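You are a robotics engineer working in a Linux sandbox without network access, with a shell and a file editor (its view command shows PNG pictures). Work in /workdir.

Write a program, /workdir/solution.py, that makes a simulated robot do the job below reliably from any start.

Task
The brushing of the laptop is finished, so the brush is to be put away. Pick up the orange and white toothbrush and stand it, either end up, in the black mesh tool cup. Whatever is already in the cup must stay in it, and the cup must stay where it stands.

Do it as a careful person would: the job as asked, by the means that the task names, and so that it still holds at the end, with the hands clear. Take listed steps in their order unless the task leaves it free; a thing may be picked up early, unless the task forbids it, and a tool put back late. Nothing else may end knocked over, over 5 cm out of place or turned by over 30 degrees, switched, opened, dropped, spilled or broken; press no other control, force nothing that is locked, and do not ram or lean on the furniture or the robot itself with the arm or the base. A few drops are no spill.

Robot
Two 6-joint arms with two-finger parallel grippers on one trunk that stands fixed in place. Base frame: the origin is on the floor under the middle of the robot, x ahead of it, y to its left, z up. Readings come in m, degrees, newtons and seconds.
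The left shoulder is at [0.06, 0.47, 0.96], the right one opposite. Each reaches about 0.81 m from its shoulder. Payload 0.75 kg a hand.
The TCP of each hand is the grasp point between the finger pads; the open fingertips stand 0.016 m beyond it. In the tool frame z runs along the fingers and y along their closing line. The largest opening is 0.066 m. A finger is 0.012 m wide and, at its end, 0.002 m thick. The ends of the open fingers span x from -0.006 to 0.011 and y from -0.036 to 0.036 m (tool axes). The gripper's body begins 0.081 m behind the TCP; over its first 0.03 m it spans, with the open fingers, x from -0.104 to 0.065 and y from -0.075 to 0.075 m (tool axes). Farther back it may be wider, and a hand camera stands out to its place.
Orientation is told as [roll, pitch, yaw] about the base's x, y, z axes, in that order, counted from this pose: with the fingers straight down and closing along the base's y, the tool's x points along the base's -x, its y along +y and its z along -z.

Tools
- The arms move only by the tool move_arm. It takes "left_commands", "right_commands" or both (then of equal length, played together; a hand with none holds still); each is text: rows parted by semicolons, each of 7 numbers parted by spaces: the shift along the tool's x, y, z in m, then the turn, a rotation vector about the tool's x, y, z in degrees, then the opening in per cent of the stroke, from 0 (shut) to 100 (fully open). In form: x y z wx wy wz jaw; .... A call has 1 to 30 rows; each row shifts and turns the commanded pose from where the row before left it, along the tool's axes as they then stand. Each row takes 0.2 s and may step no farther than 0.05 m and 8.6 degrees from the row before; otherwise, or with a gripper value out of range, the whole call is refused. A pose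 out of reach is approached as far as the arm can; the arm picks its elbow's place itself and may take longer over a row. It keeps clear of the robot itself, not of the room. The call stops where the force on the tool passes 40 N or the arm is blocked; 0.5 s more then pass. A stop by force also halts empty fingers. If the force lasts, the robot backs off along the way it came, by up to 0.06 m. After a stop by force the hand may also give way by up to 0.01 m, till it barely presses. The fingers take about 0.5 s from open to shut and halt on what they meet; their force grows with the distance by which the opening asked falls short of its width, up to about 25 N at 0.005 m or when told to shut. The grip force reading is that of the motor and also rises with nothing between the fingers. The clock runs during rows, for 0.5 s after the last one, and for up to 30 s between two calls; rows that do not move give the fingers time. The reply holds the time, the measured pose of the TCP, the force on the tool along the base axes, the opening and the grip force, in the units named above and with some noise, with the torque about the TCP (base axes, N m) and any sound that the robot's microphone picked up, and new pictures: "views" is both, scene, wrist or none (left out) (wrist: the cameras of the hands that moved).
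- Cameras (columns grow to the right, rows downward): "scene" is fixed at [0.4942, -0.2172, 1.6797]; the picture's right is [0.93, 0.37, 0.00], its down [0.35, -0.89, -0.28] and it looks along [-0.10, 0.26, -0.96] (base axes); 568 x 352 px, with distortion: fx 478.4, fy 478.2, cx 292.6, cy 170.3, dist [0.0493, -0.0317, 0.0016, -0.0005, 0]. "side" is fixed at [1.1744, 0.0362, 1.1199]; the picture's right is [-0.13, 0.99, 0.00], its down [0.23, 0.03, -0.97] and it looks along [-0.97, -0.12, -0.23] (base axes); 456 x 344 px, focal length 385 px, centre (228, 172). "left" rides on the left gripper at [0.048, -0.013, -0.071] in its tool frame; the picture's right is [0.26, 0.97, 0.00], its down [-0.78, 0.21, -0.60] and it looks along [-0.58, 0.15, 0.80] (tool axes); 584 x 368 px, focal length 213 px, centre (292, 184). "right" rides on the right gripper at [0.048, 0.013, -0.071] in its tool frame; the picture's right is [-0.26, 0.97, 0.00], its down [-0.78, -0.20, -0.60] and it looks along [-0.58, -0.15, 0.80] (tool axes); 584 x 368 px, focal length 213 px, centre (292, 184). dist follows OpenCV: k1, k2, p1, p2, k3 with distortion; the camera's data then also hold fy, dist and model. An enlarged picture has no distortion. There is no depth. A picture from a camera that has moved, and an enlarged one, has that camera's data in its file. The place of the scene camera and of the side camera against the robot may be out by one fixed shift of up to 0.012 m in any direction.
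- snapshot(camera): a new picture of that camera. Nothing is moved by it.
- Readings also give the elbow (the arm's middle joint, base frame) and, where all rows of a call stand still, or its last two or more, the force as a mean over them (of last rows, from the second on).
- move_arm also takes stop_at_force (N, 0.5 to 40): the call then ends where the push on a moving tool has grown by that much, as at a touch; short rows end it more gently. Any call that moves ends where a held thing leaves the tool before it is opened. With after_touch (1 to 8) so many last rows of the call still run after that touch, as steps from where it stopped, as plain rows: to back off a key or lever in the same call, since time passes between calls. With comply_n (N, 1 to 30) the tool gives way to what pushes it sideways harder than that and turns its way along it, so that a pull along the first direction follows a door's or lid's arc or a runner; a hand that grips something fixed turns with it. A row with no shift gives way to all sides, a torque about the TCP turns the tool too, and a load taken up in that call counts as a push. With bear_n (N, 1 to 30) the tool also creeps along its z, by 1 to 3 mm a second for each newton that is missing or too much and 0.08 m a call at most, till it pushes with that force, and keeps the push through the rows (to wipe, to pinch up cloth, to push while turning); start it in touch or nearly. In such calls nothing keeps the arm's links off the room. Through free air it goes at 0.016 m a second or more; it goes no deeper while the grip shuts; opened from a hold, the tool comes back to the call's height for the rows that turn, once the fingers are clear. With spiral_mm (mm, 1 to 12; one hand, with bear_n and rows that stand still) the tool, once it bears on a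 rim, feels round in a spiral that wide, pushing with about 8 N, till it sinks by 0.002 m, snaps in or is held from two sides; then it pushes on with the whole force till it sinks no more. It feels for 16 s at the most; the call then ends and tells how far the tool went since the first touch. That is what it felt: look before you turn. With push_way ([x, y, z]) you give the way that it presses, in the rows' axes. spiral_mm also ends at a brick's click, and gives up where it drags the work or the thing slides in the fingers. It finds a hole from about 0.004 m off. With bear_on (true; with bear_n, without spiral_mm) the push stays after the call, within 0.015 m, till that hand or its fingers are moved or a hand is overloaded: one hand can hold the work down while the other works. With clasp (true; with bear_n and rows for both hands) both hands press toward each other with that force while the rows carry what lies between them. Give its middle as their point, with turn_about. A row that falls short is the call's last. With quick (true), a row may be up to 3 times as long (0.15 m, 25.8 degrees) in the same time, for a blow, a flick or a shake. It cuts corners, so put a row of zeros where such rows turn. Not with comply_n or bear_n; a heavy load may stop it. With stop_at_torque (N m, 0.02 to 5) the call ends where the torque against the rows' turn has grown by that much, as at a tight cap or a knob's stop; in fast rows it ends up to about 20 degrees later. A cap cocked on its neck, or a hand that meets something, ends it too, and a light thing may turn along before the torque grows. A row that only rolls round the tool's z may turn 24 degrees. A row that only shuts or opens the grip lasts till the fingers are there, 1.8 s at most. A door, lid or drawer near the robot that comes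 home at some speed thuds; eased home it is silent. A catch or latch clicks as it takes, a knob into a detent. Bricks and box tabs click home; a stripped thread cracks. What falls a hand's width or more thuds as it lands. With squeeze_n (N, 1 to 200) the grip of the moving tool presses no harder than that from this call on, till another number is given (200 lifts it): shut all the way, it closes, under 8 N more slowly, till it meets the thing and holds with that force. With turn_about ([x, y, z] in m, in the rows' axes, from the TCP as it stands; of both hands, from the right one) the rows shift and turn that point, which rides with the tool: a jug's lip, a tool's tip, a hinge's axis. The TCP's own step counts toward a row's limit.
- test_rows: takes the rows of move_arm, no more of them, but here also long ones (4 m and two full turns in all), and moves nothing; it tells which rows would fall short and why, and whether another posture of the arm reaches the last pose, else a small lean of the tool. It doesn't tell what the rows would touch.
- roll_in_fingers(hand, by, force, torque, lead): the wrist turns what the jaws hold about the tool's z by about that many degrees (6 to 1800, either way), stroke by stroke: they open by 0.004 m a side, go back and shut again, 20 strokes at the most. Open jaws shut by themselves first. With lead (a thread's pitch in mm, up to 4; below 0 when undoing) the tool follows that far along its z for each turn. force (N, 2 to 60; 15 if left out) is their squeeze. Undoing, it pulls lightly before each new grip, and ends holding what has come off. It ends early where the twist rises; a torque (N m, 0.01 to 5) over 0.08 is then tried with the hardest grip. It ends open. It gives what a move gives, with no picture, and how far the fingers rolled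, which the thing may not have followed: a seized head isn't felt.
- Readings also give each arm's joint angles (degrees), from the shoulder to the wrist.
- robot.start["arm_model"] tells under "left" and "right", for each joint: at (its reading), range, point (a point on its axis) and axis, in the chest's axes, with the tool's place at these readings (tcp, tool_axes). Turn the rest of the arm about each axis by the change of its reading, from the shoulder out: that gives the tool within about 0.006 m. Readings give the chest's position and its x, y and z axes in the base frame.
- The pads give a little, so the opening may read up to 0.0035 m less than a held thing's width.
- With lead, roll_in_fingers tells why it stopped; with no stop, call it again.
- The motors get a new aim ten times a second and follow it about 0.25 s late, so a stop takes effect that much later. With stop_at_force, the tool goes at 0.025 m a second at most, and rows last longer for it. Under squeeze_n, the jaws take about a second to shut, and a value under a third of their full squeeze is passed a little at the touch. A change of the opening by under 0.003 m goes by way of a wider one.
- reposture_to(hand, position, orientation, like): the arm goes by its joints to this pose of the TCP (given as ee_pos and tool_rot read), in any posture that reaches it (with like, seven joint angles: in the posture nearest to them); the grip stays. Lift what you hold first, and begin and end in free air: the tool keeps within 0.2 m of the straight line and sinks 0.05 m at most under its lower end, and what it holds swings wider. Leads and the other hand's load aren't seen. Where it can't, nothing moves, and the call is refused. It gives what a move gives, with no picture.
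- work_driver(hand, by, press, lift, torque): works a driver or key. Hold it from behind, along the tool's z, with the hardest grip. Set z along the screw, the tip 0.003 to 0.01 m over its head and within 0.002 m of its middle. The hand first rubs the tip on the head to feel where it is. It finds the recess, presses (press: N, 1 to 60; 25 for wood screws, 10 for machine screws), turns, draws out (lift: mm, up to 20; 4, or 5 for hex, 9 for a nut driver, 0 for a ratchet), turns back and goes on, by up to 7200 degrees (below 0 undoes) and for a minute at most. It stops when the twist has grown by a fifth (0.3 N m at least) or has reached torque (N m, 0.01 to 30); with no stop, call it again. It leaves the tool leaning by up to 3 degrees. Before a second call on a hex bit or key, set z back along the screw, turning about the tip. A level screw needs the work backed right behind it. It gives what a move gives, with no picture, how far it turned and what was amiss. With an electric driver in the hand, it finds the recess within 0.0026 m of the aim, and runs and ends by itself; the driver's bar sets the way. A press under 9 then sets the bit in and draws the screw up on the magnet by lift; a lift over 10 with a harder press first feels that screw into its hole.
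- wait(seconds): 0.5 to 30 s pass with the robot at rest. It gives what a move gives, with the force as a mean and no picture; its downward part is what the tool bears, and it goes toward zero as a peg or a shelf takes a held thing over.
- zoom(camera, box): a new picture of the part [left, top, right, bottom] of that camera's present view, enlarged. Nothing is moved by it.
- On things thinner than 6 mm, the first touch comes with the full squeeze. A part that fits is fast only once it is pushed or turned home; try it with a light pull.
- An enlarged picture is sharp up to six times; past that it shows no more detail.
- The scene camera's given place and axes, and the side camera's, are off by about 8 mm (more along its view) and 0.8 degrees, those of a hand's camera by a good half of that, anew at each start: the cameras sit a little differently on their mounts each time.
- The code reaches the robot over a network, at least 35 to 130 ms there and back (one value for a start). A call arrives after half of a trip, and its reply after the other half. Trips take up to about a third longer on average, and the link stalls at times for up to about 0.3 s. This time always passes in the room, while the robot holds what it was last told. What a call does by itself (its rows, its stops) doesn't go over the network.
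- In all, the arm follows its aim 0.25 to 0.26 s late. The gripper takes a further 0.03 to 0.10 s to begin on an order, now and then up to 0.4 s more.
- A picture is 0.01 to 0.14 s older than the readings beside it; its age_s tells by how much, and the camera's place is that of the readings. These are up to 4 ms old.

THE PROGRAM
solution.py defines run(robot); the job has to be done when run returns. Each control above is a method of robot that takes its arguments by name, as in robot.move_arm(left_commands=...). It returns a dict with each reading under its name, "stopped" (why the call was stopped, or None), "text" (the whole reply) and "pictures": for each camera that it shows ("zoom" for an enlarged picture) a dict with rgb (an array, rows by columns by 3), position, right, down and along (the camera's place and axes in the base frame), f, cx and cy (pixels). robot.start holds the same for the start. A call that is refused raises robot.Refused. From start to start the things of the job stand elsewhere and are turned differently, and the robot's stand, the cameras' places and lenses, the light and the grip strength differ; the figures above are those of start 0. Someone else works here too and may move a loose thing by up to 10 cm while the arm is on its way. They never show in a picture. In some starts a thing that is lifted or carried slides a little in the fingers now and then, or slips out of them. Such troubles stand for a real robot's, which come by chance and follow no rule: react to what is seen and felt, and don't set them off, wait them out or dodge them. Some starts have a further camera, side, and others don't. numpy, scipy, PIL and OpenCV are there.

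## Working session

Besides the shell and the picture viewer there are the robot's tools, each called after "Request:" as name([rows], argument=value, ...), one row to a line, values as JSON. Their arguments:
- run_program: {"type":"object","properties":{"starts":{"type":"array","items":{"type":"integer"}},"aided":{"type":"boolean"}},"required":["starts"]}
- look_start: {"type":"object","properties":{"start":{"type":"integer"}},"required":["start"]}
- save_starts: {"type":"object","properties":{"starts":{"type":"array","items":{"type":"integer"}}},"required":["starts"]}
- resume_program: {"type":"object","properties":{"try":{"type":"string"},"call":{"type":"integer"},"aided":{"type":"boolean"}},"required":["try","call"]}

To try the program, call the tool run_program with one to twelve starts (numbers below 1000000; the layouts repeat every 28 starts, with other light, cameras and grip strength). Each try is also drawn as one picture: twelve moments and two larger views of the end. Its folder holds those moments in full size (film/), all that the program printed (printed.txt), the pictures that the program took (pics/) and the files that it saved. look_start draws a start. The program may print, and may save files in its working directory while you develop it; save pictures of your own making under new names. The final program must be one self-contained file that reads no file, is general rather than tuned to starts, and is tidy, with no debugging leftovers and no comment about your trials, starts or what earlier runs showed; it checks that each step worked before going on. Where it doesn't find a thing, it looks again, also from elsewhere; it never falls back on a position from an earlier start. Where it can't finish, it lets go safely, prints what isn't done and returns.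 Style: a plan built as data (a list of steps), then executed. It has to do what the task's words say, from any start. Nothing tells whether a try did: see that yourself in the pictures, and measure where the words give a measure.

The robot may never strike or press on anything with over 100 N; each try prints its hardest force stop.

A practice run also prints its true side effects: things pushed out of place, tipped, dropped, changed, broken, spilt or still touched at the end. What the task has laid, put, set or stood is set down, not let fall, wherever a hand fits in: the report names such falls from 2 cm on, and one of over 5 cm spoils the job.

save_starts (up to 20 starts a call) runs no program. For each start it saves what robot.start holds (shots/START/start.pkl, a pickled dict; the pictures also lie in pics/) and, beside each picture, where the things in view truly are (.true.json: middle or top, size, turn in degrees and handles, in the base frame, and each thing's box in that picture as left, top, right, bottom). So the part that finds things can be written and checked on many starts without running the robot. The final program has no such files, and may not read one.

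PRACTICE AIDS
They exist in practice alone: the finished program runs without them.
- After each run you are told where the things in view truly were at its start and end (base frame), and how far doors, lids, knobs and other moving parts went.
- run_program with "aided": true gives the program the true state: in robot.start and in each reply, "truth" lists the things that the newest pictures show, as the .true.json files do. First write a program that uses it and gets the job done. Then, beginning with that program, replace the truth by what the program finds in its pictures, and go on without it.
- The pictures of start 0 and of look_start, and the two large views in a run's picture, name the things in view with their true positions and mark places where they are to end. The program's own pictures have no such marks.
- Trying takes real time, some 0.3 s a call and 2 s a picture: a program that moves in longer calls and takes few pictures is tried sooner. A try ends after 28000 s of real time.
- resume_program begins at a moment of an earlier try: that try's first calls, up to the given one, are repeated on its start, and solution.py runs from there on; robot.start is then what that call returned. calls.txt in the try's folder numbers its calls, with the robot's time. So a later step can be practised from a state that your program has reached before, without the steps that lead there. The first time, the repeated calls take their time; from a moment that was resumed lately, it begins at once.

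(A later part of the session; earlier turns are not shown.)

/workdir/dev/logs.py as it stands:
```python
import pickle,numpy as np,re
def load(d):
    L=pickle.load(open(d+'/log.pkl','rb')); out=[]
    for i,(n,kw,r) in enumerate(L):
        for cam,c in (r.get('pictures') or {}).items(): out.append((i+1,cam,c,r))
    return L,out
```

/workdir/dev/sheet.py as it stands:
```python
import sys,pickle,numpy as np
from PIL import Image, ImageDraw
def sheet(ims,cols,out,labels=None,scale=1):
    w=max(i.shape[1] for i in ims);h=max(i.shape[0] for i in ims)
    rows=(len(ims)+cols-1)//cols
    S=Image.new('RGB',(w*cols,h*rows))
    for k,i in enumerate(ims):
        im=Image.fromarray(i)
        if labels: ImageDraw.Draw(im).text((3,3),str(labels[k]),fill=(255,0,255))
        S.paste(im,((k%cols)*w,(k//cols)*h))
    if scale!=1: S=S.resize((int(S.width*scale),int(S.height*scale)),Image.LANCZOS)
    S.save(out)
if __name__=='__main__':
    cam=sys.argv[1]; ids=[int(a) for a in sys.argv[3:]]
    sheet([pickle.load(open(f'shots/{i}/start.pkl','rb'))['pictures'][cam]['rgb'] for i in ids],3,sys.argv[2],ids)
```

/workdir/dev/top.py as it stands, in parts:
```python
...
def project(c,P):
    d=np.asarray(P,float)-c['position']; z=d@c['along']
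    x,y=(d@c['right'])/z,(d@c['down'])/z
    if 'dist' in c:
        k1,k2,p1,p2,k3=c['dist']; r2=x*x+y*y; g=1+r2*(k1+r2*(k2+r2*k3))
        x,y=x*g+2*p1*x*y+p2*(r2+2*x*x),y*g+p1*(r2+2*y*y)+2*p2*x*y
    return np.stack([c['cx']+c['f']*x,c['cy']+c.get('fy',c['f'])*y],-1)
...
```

View /tmp/a.png

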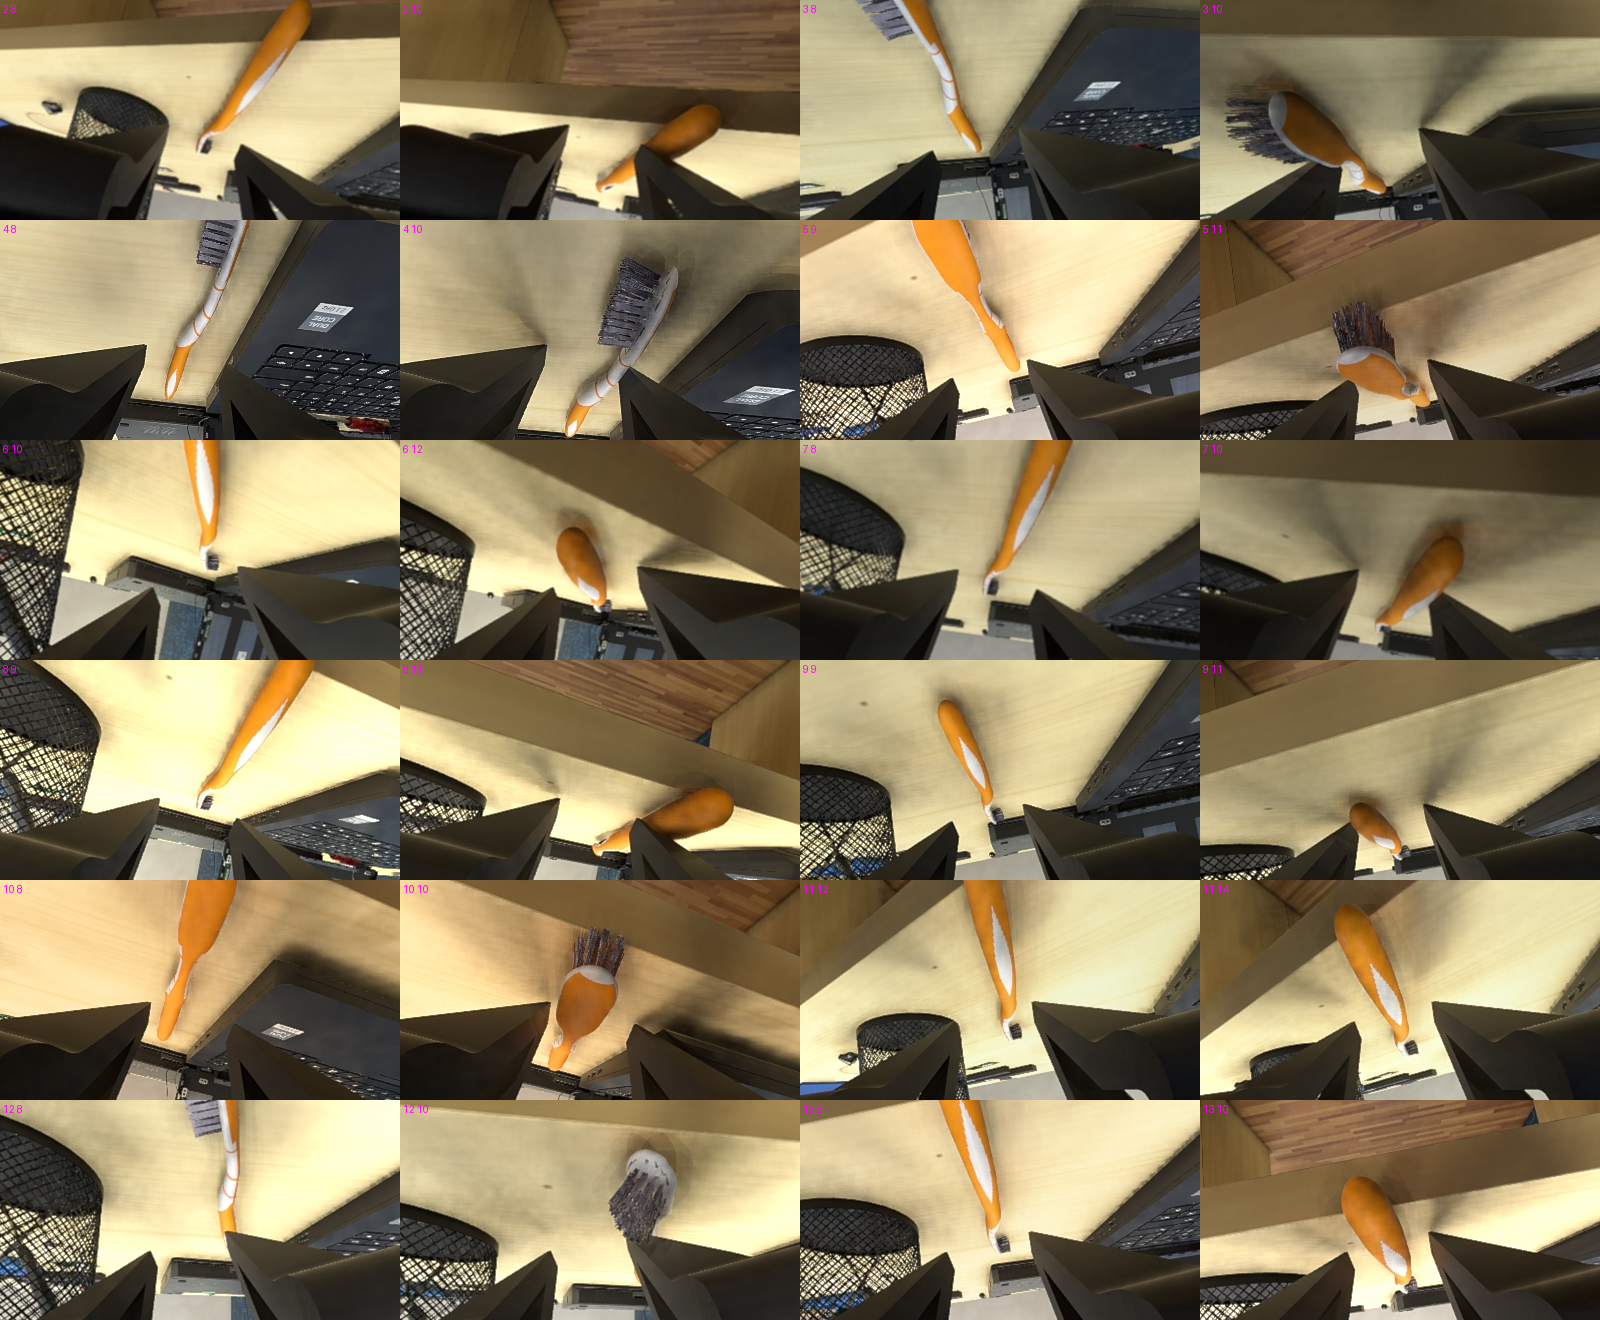

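View /tmp/b.png

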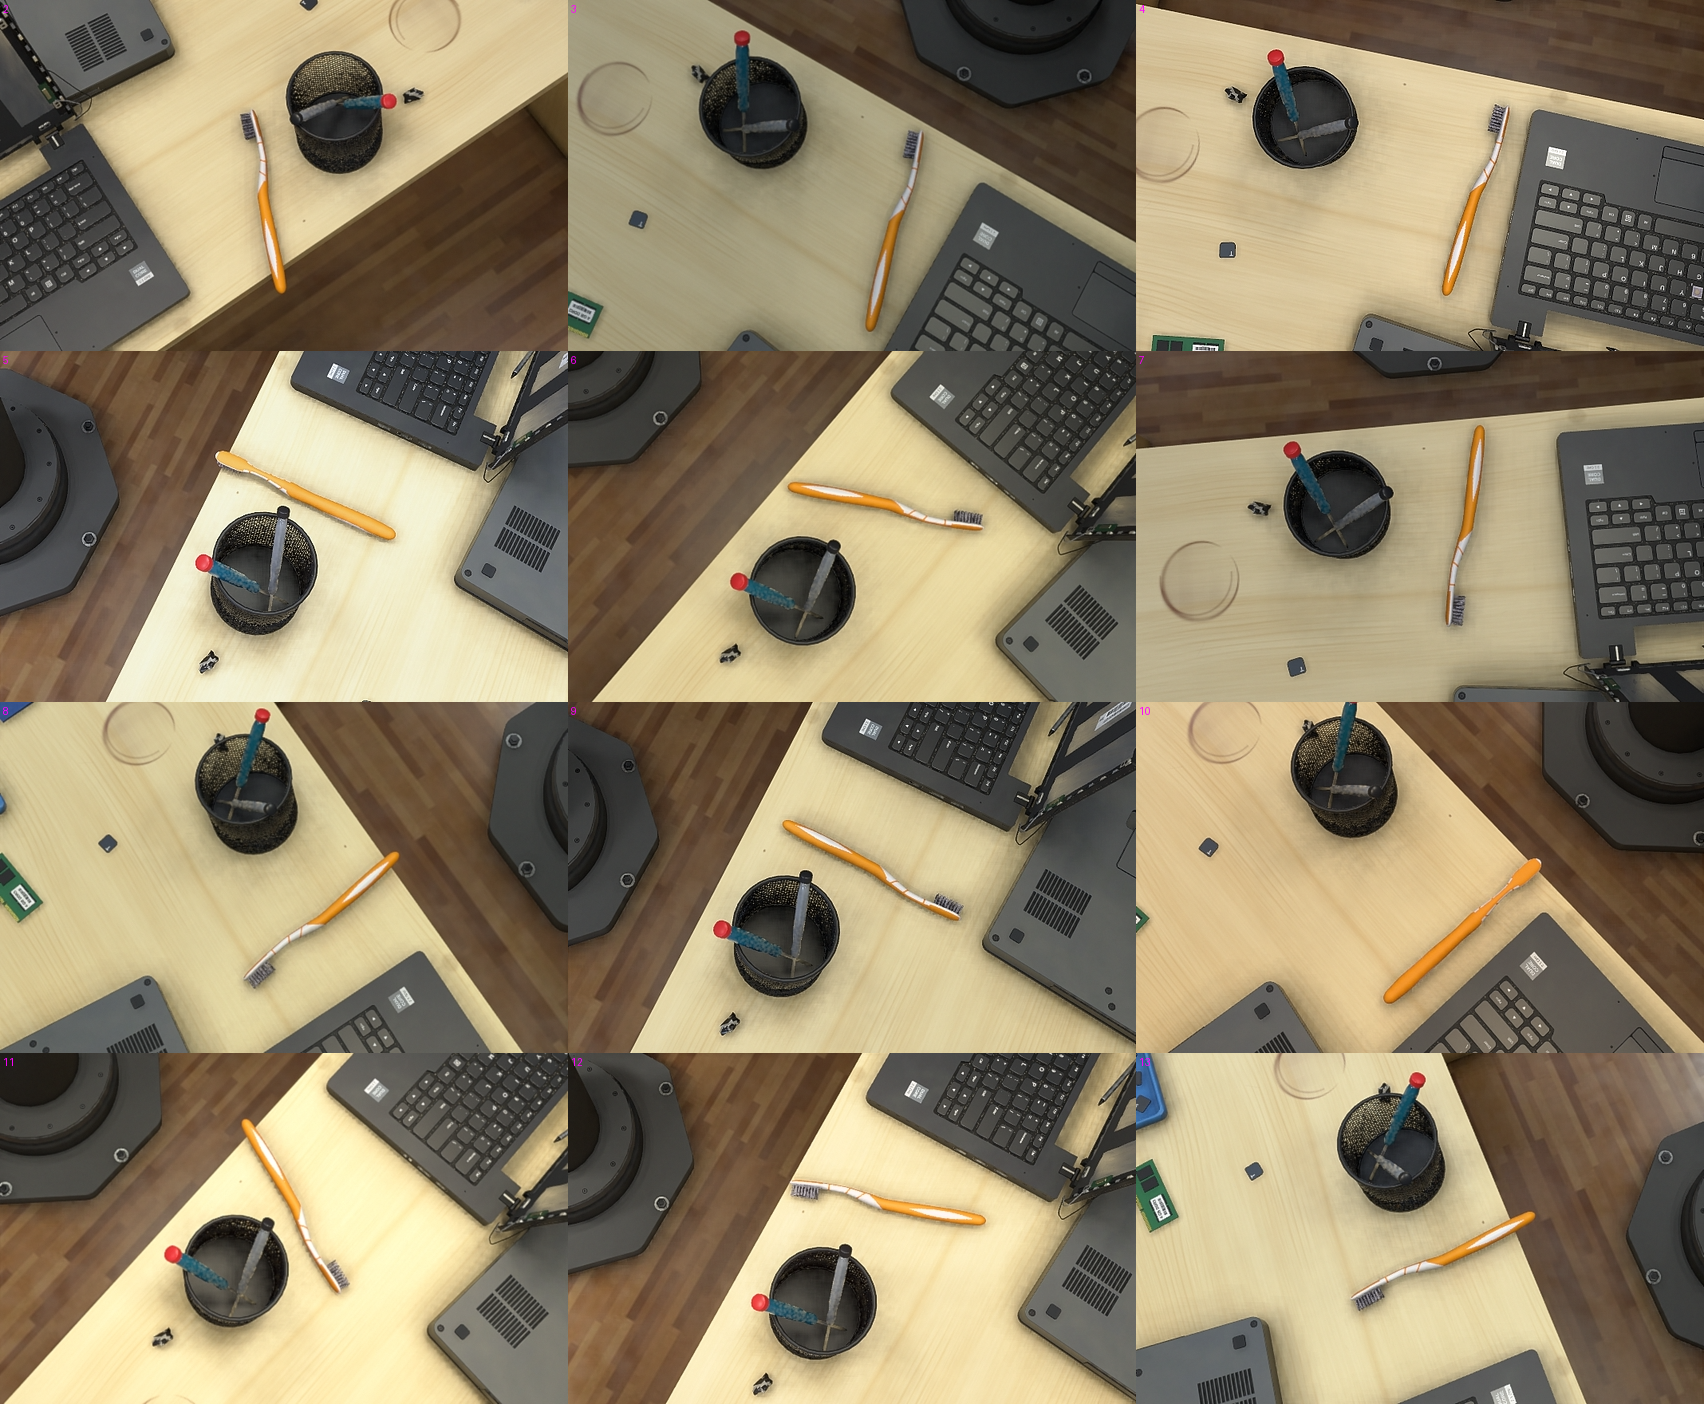

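```bash
cd /workdir; python3 - <<'E'
import sys; sys.path.insert(0,'dev')
from logs import *; from sheet import sheet
import cv2
from top import project
ims=[];lab=[]
for s in (3,4,5,6,7,9,10,13):
    L,P=load(f'runs/006_start{s}')
    z=[p for p in P if p[1]=='zoom']
    for p in (z[2],z[-1]): ims.append(cv2.resize(p[2]['rgb'],(420,324))); lab.append(f'{s} {p[0]} {np.round(p[2]["position"],2)}')
sheet(ims,4,'/tmp/a.png',lab)
ims=[]
for s in (3,4,7,10,12,5):
    L,P=load(f'runs/006_start{s}')
    p=[p for p in P if p[1]=='zoom'][0]; c=p[2]
    B=[t for t in p[3]['truth'] if 'toothbrush' in t['name']][0]
    a=np.radians(B['yaw']); b=np.array([np.cos(a),np.sin(a),0]); n=np.array([-b[1],b[0],0])
    S,W=np.meshgrid(np.arange(-0.13,0.13,0.0002),np.arange(0.03,-0.03,-0.0002))
    uv=project(c,np.array(B['centre'])+S[...,None]*b+W[...,None]*n).astype(np.float32)
    im=cv2.remap(c['rgb'],uv[...,0],uv[...,1],cv2.INTER_CUBIC)
    im[::50,::5]=(255,0,255); im[::5,::50]=(255,0,255)
    ims.append(im); print(B)
sheet(ims,1,'/tmp/b.png')
E
```

```text
{'name': 'orange toothbrush', 'centre': [0.551, 0.029, 0.777], 'size': [0.19, 0.015, 0.019], 'yaw': -163.0, 'tilt': 83, 'foot_top_z': [0.767, 0.787]}
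{'name': 'orange toothbrush', 'centre': [0.57, 0.039, 0.777], 'size': [0.19, 0.015, 0.019], 'yaw': 175.0, 'tilt': 83, 'foot_top_z': [0.767, 0.787]}
{'name': 'orange toothbrush', 'centre': [0.551, -0.018, 0.777], 'size': [0.19, 0.015, 0.019], 'yaw': -13.0, 'tilt': 83, 'foot_top_z': [0.767, 0.787]}
{'name': 'orange toothbrush', 'centre': [0.589, 0.089, 0.779], 'size': [0.19, 0.015, 0.019], 'yaw': 179.0, 'tilt': 1, 'foot_top_z': [0.768, 0.79]}
{'name': 'orange toothbrush', 'centre': [0.541, -0.005, 0.777], 'size': [0.19, 0.015, 0.019], 'yaw': -160.0, 'tilt': 83, 'foot_top_z': [0.767, 0.787]}
{'name': 'orange toothbrush', 'centre': [0.535, -0.027, 0.779], 'size': [0.19, 0.015, 0.019], 'yaw': -180.0, 'tilt': 1, 'foot_top_z': [0.768, 0.79]}
```

View /tmp/a.png

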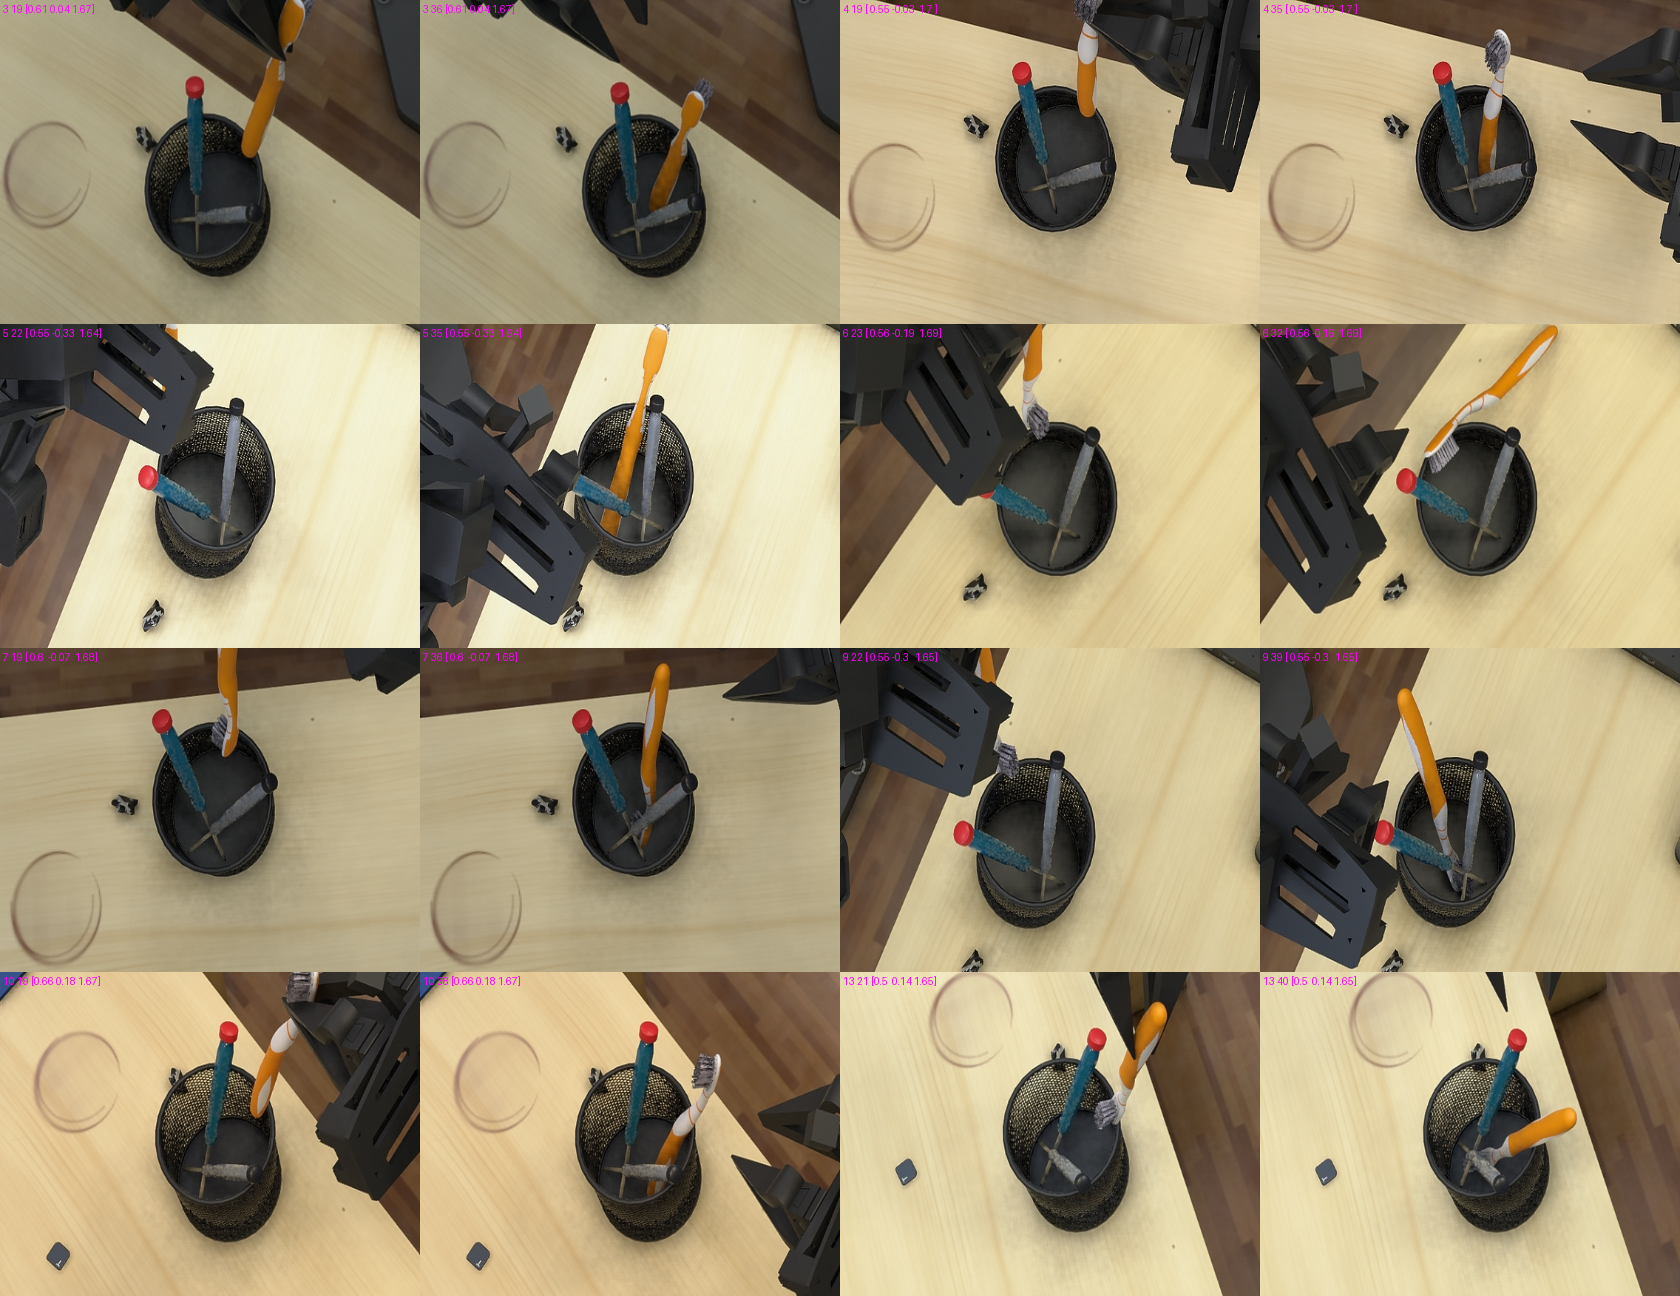

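View /tmp/b.png

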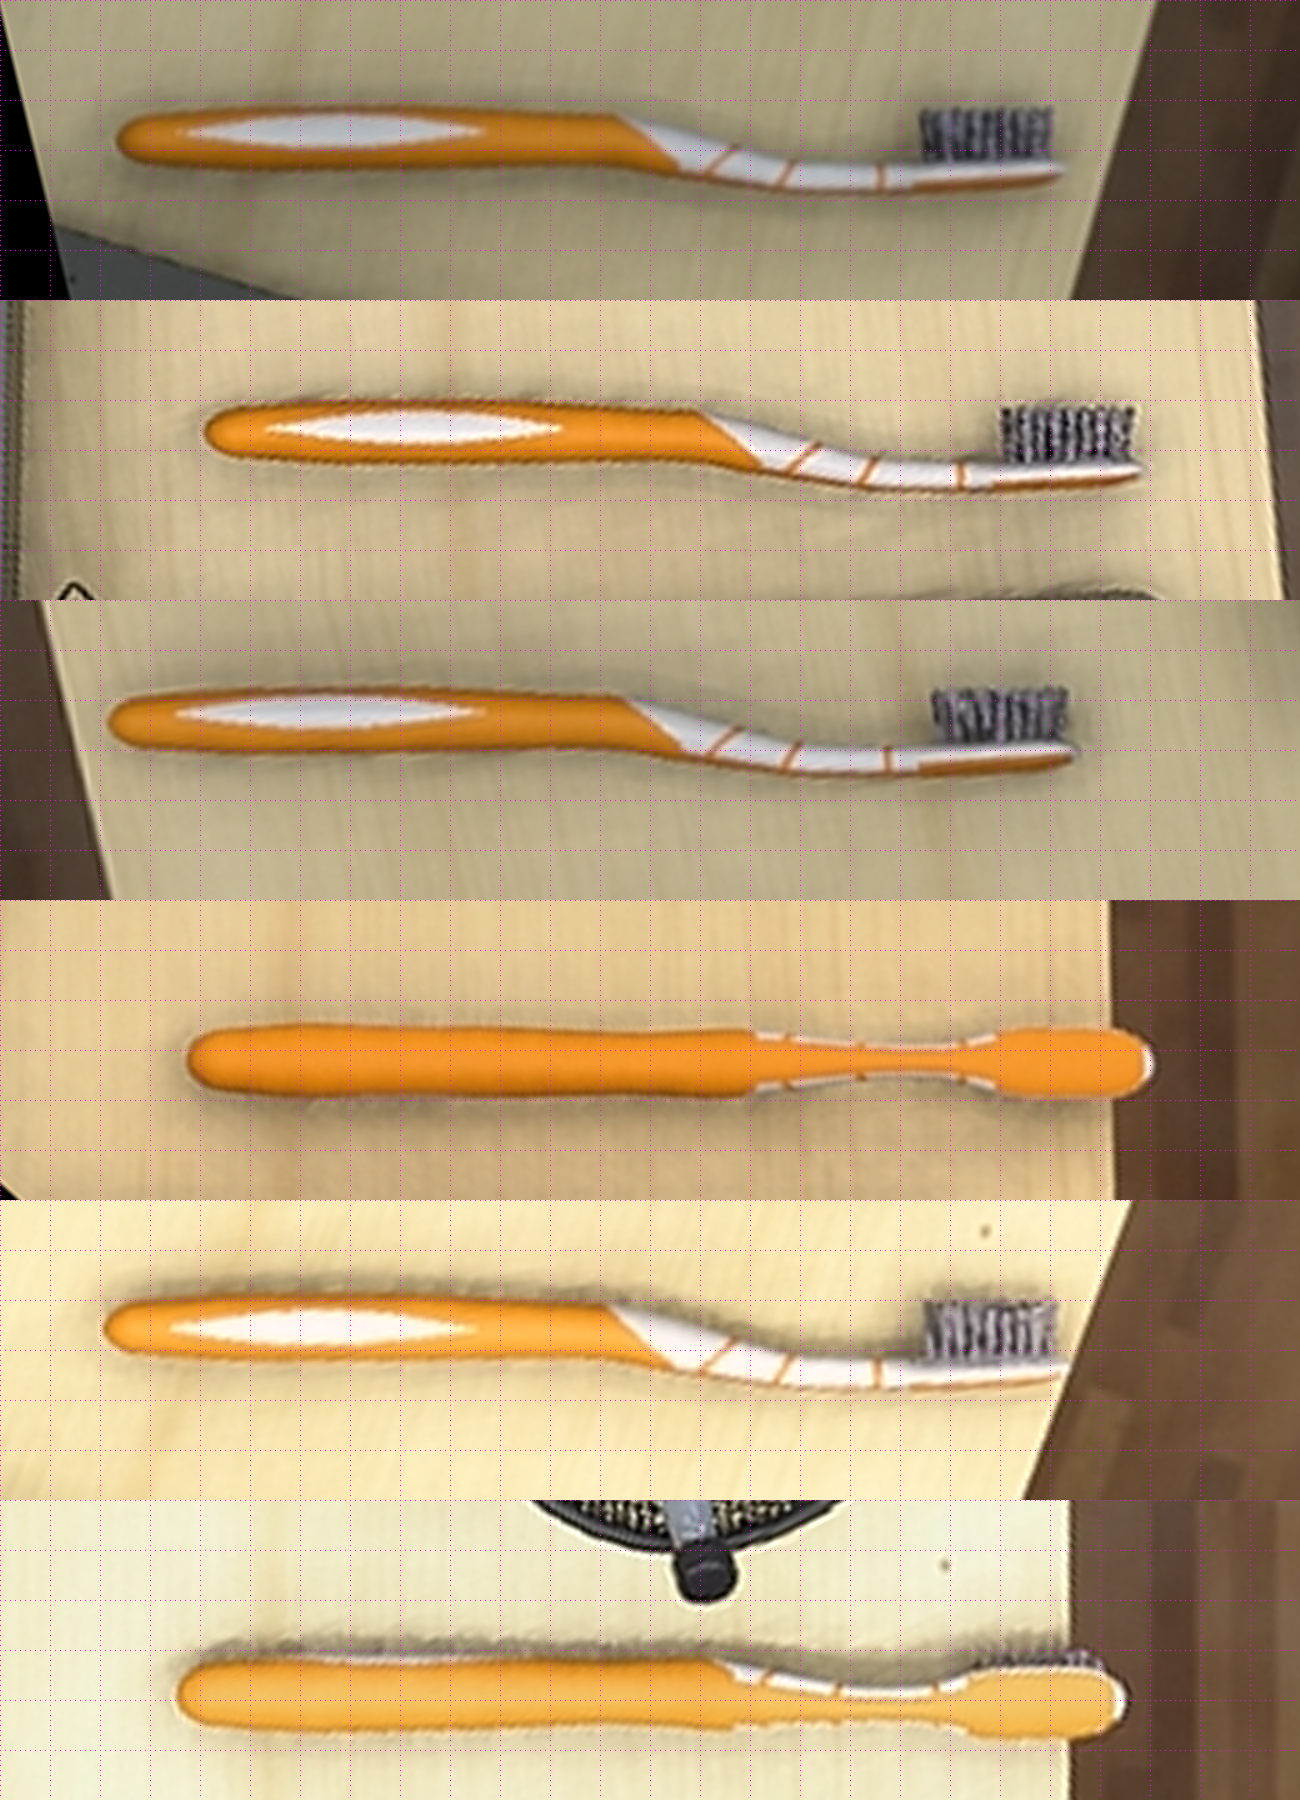

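```bash
cd /workdir; cat > dev/see.py <<'E'
import numpy as np, cv2, itertools
UP=np.array([0,0,1.]); TABLE=0.77
def unit(v): return v/np.linalg.norm(v,axis=-1,keepdims=True)
def heading(deg): a=np.radians(deg); return np.stack([np.cos(a),np.sin(a),0*a],-1)
def ramp(v,a,b): return np.clip((v-a)/(b-a),0,1)
def span(half,step): return np.arange(-round(half/step),round(half/step)+1)*step
def grid(*axes): return np.stack(np.meshgrid(*axes,indexing='ij'),-1).reshape(-1,len(axes))
class View:
    def __init__(s,c,spot,shift=0):
        s.c=c; s.eye=np.array(c['position'],float)+shift; s.axes=np.array([c['right'],c['down'],c['along']],float)
        s.rgb=rgb=cv2.GaussianBlur(c['rgb'].astype(np.float32),(0,0),0.8)+8
        pts=np.array([spot[0],spot[1],TABLE])+grid(span(0.12,0.004),span(0.12,0.004),[0])
        u=s.pixels(pts); ok=(u>0).all(-1)&(u<rgb.shape[1::-1]).all(-1)
        v=s.at(rgb,u[ok]); v=v[v[:,0]>=np.percentile(v[:,0],60)]
        s.wood=np.median(v,0)
        r,g,b=np.moveaxis(rgb/s.wood,-1,0)
        warm=(r-b)/(r+b)
        s.light=g
        s.orange=ramp(warm,0.27,0.42)*ramp(r,0.35,0.55)*ramp(g/r,0.3,0.45)
        s.grey=ramp(-warm,0.03,0.08)
        s.pale=s.grey*ramp(rgb[...,2]/s.wood[0],0.33,0.48)
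        s.table=ramp(g,0.55,0.7)*(1-s.grey)*ramp(warm,0.25,0.15)
    def pixels(s,P):
        c=s.c; d=(P-s.eye)@s.axes.T; z=np.maximum(d[...,2],1e-3); x,y=d[...,0]/z,d[...,1]/z
        if 'dist' in c:
            k1,k2,p1,p2,k3=c['dist']; r2=np.minimum(x*x+y*y,1); g=1+r2*(k1+r2*(k2+r2*k3))
            x,y=x*g+2*p1*x*y+p2*(r2+2*x*x),y*g+p1*(r2+2*y*y)+2*p2*x*y
        return np.stack([c['cx']+c['f']*x,c['cy']+c.get('fy',c['f'])*y],-1)
    def at(s,im,u):
        u=u.astype(np.float32).reshape(-1,2); out=[]
        H,W=im.shape[:2]
        return im[np.clip(np.rint(u[:,1]),0,H-1).astype(int),np.clip(np.rint(u[:,0]),0,W-1).astype(int)]
E
python3 - <<'E'
import sys; sys.path.insert(0,'dev')
from logs import *; from sheet import sheet; from see import *
ims=[];lab=[]
def show(c,spot):
    v=View(c,spot); m=(np.stack([v.orange,v.pale+0.25*v.table,v.grey*0.6],-1).clip(0,1)*255).astype(np.uint8)
    return cv2.resize(m,(426,264),interpolation=cv2.INTER_AREA)
for s in (3,5,6,9,10,13):
    L,P=load(f'runs/006_start{s}')
    B=[t for t in P[0][3]['truth'] if 'toothbrush' in t['name']][0]
    z=[p for p in P if p[1]=='zoom']; w=[p for p in P if p[1] in('left','right')]
    for p in (z[0],w[0],w[1],z[2]): ims.append(show(p[2],B['centre'])); lab.append(f'{s} {p[0]}')
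sheet(ims,4,'/tmp/a.png',lab)
E
```

```text
(no output)
```

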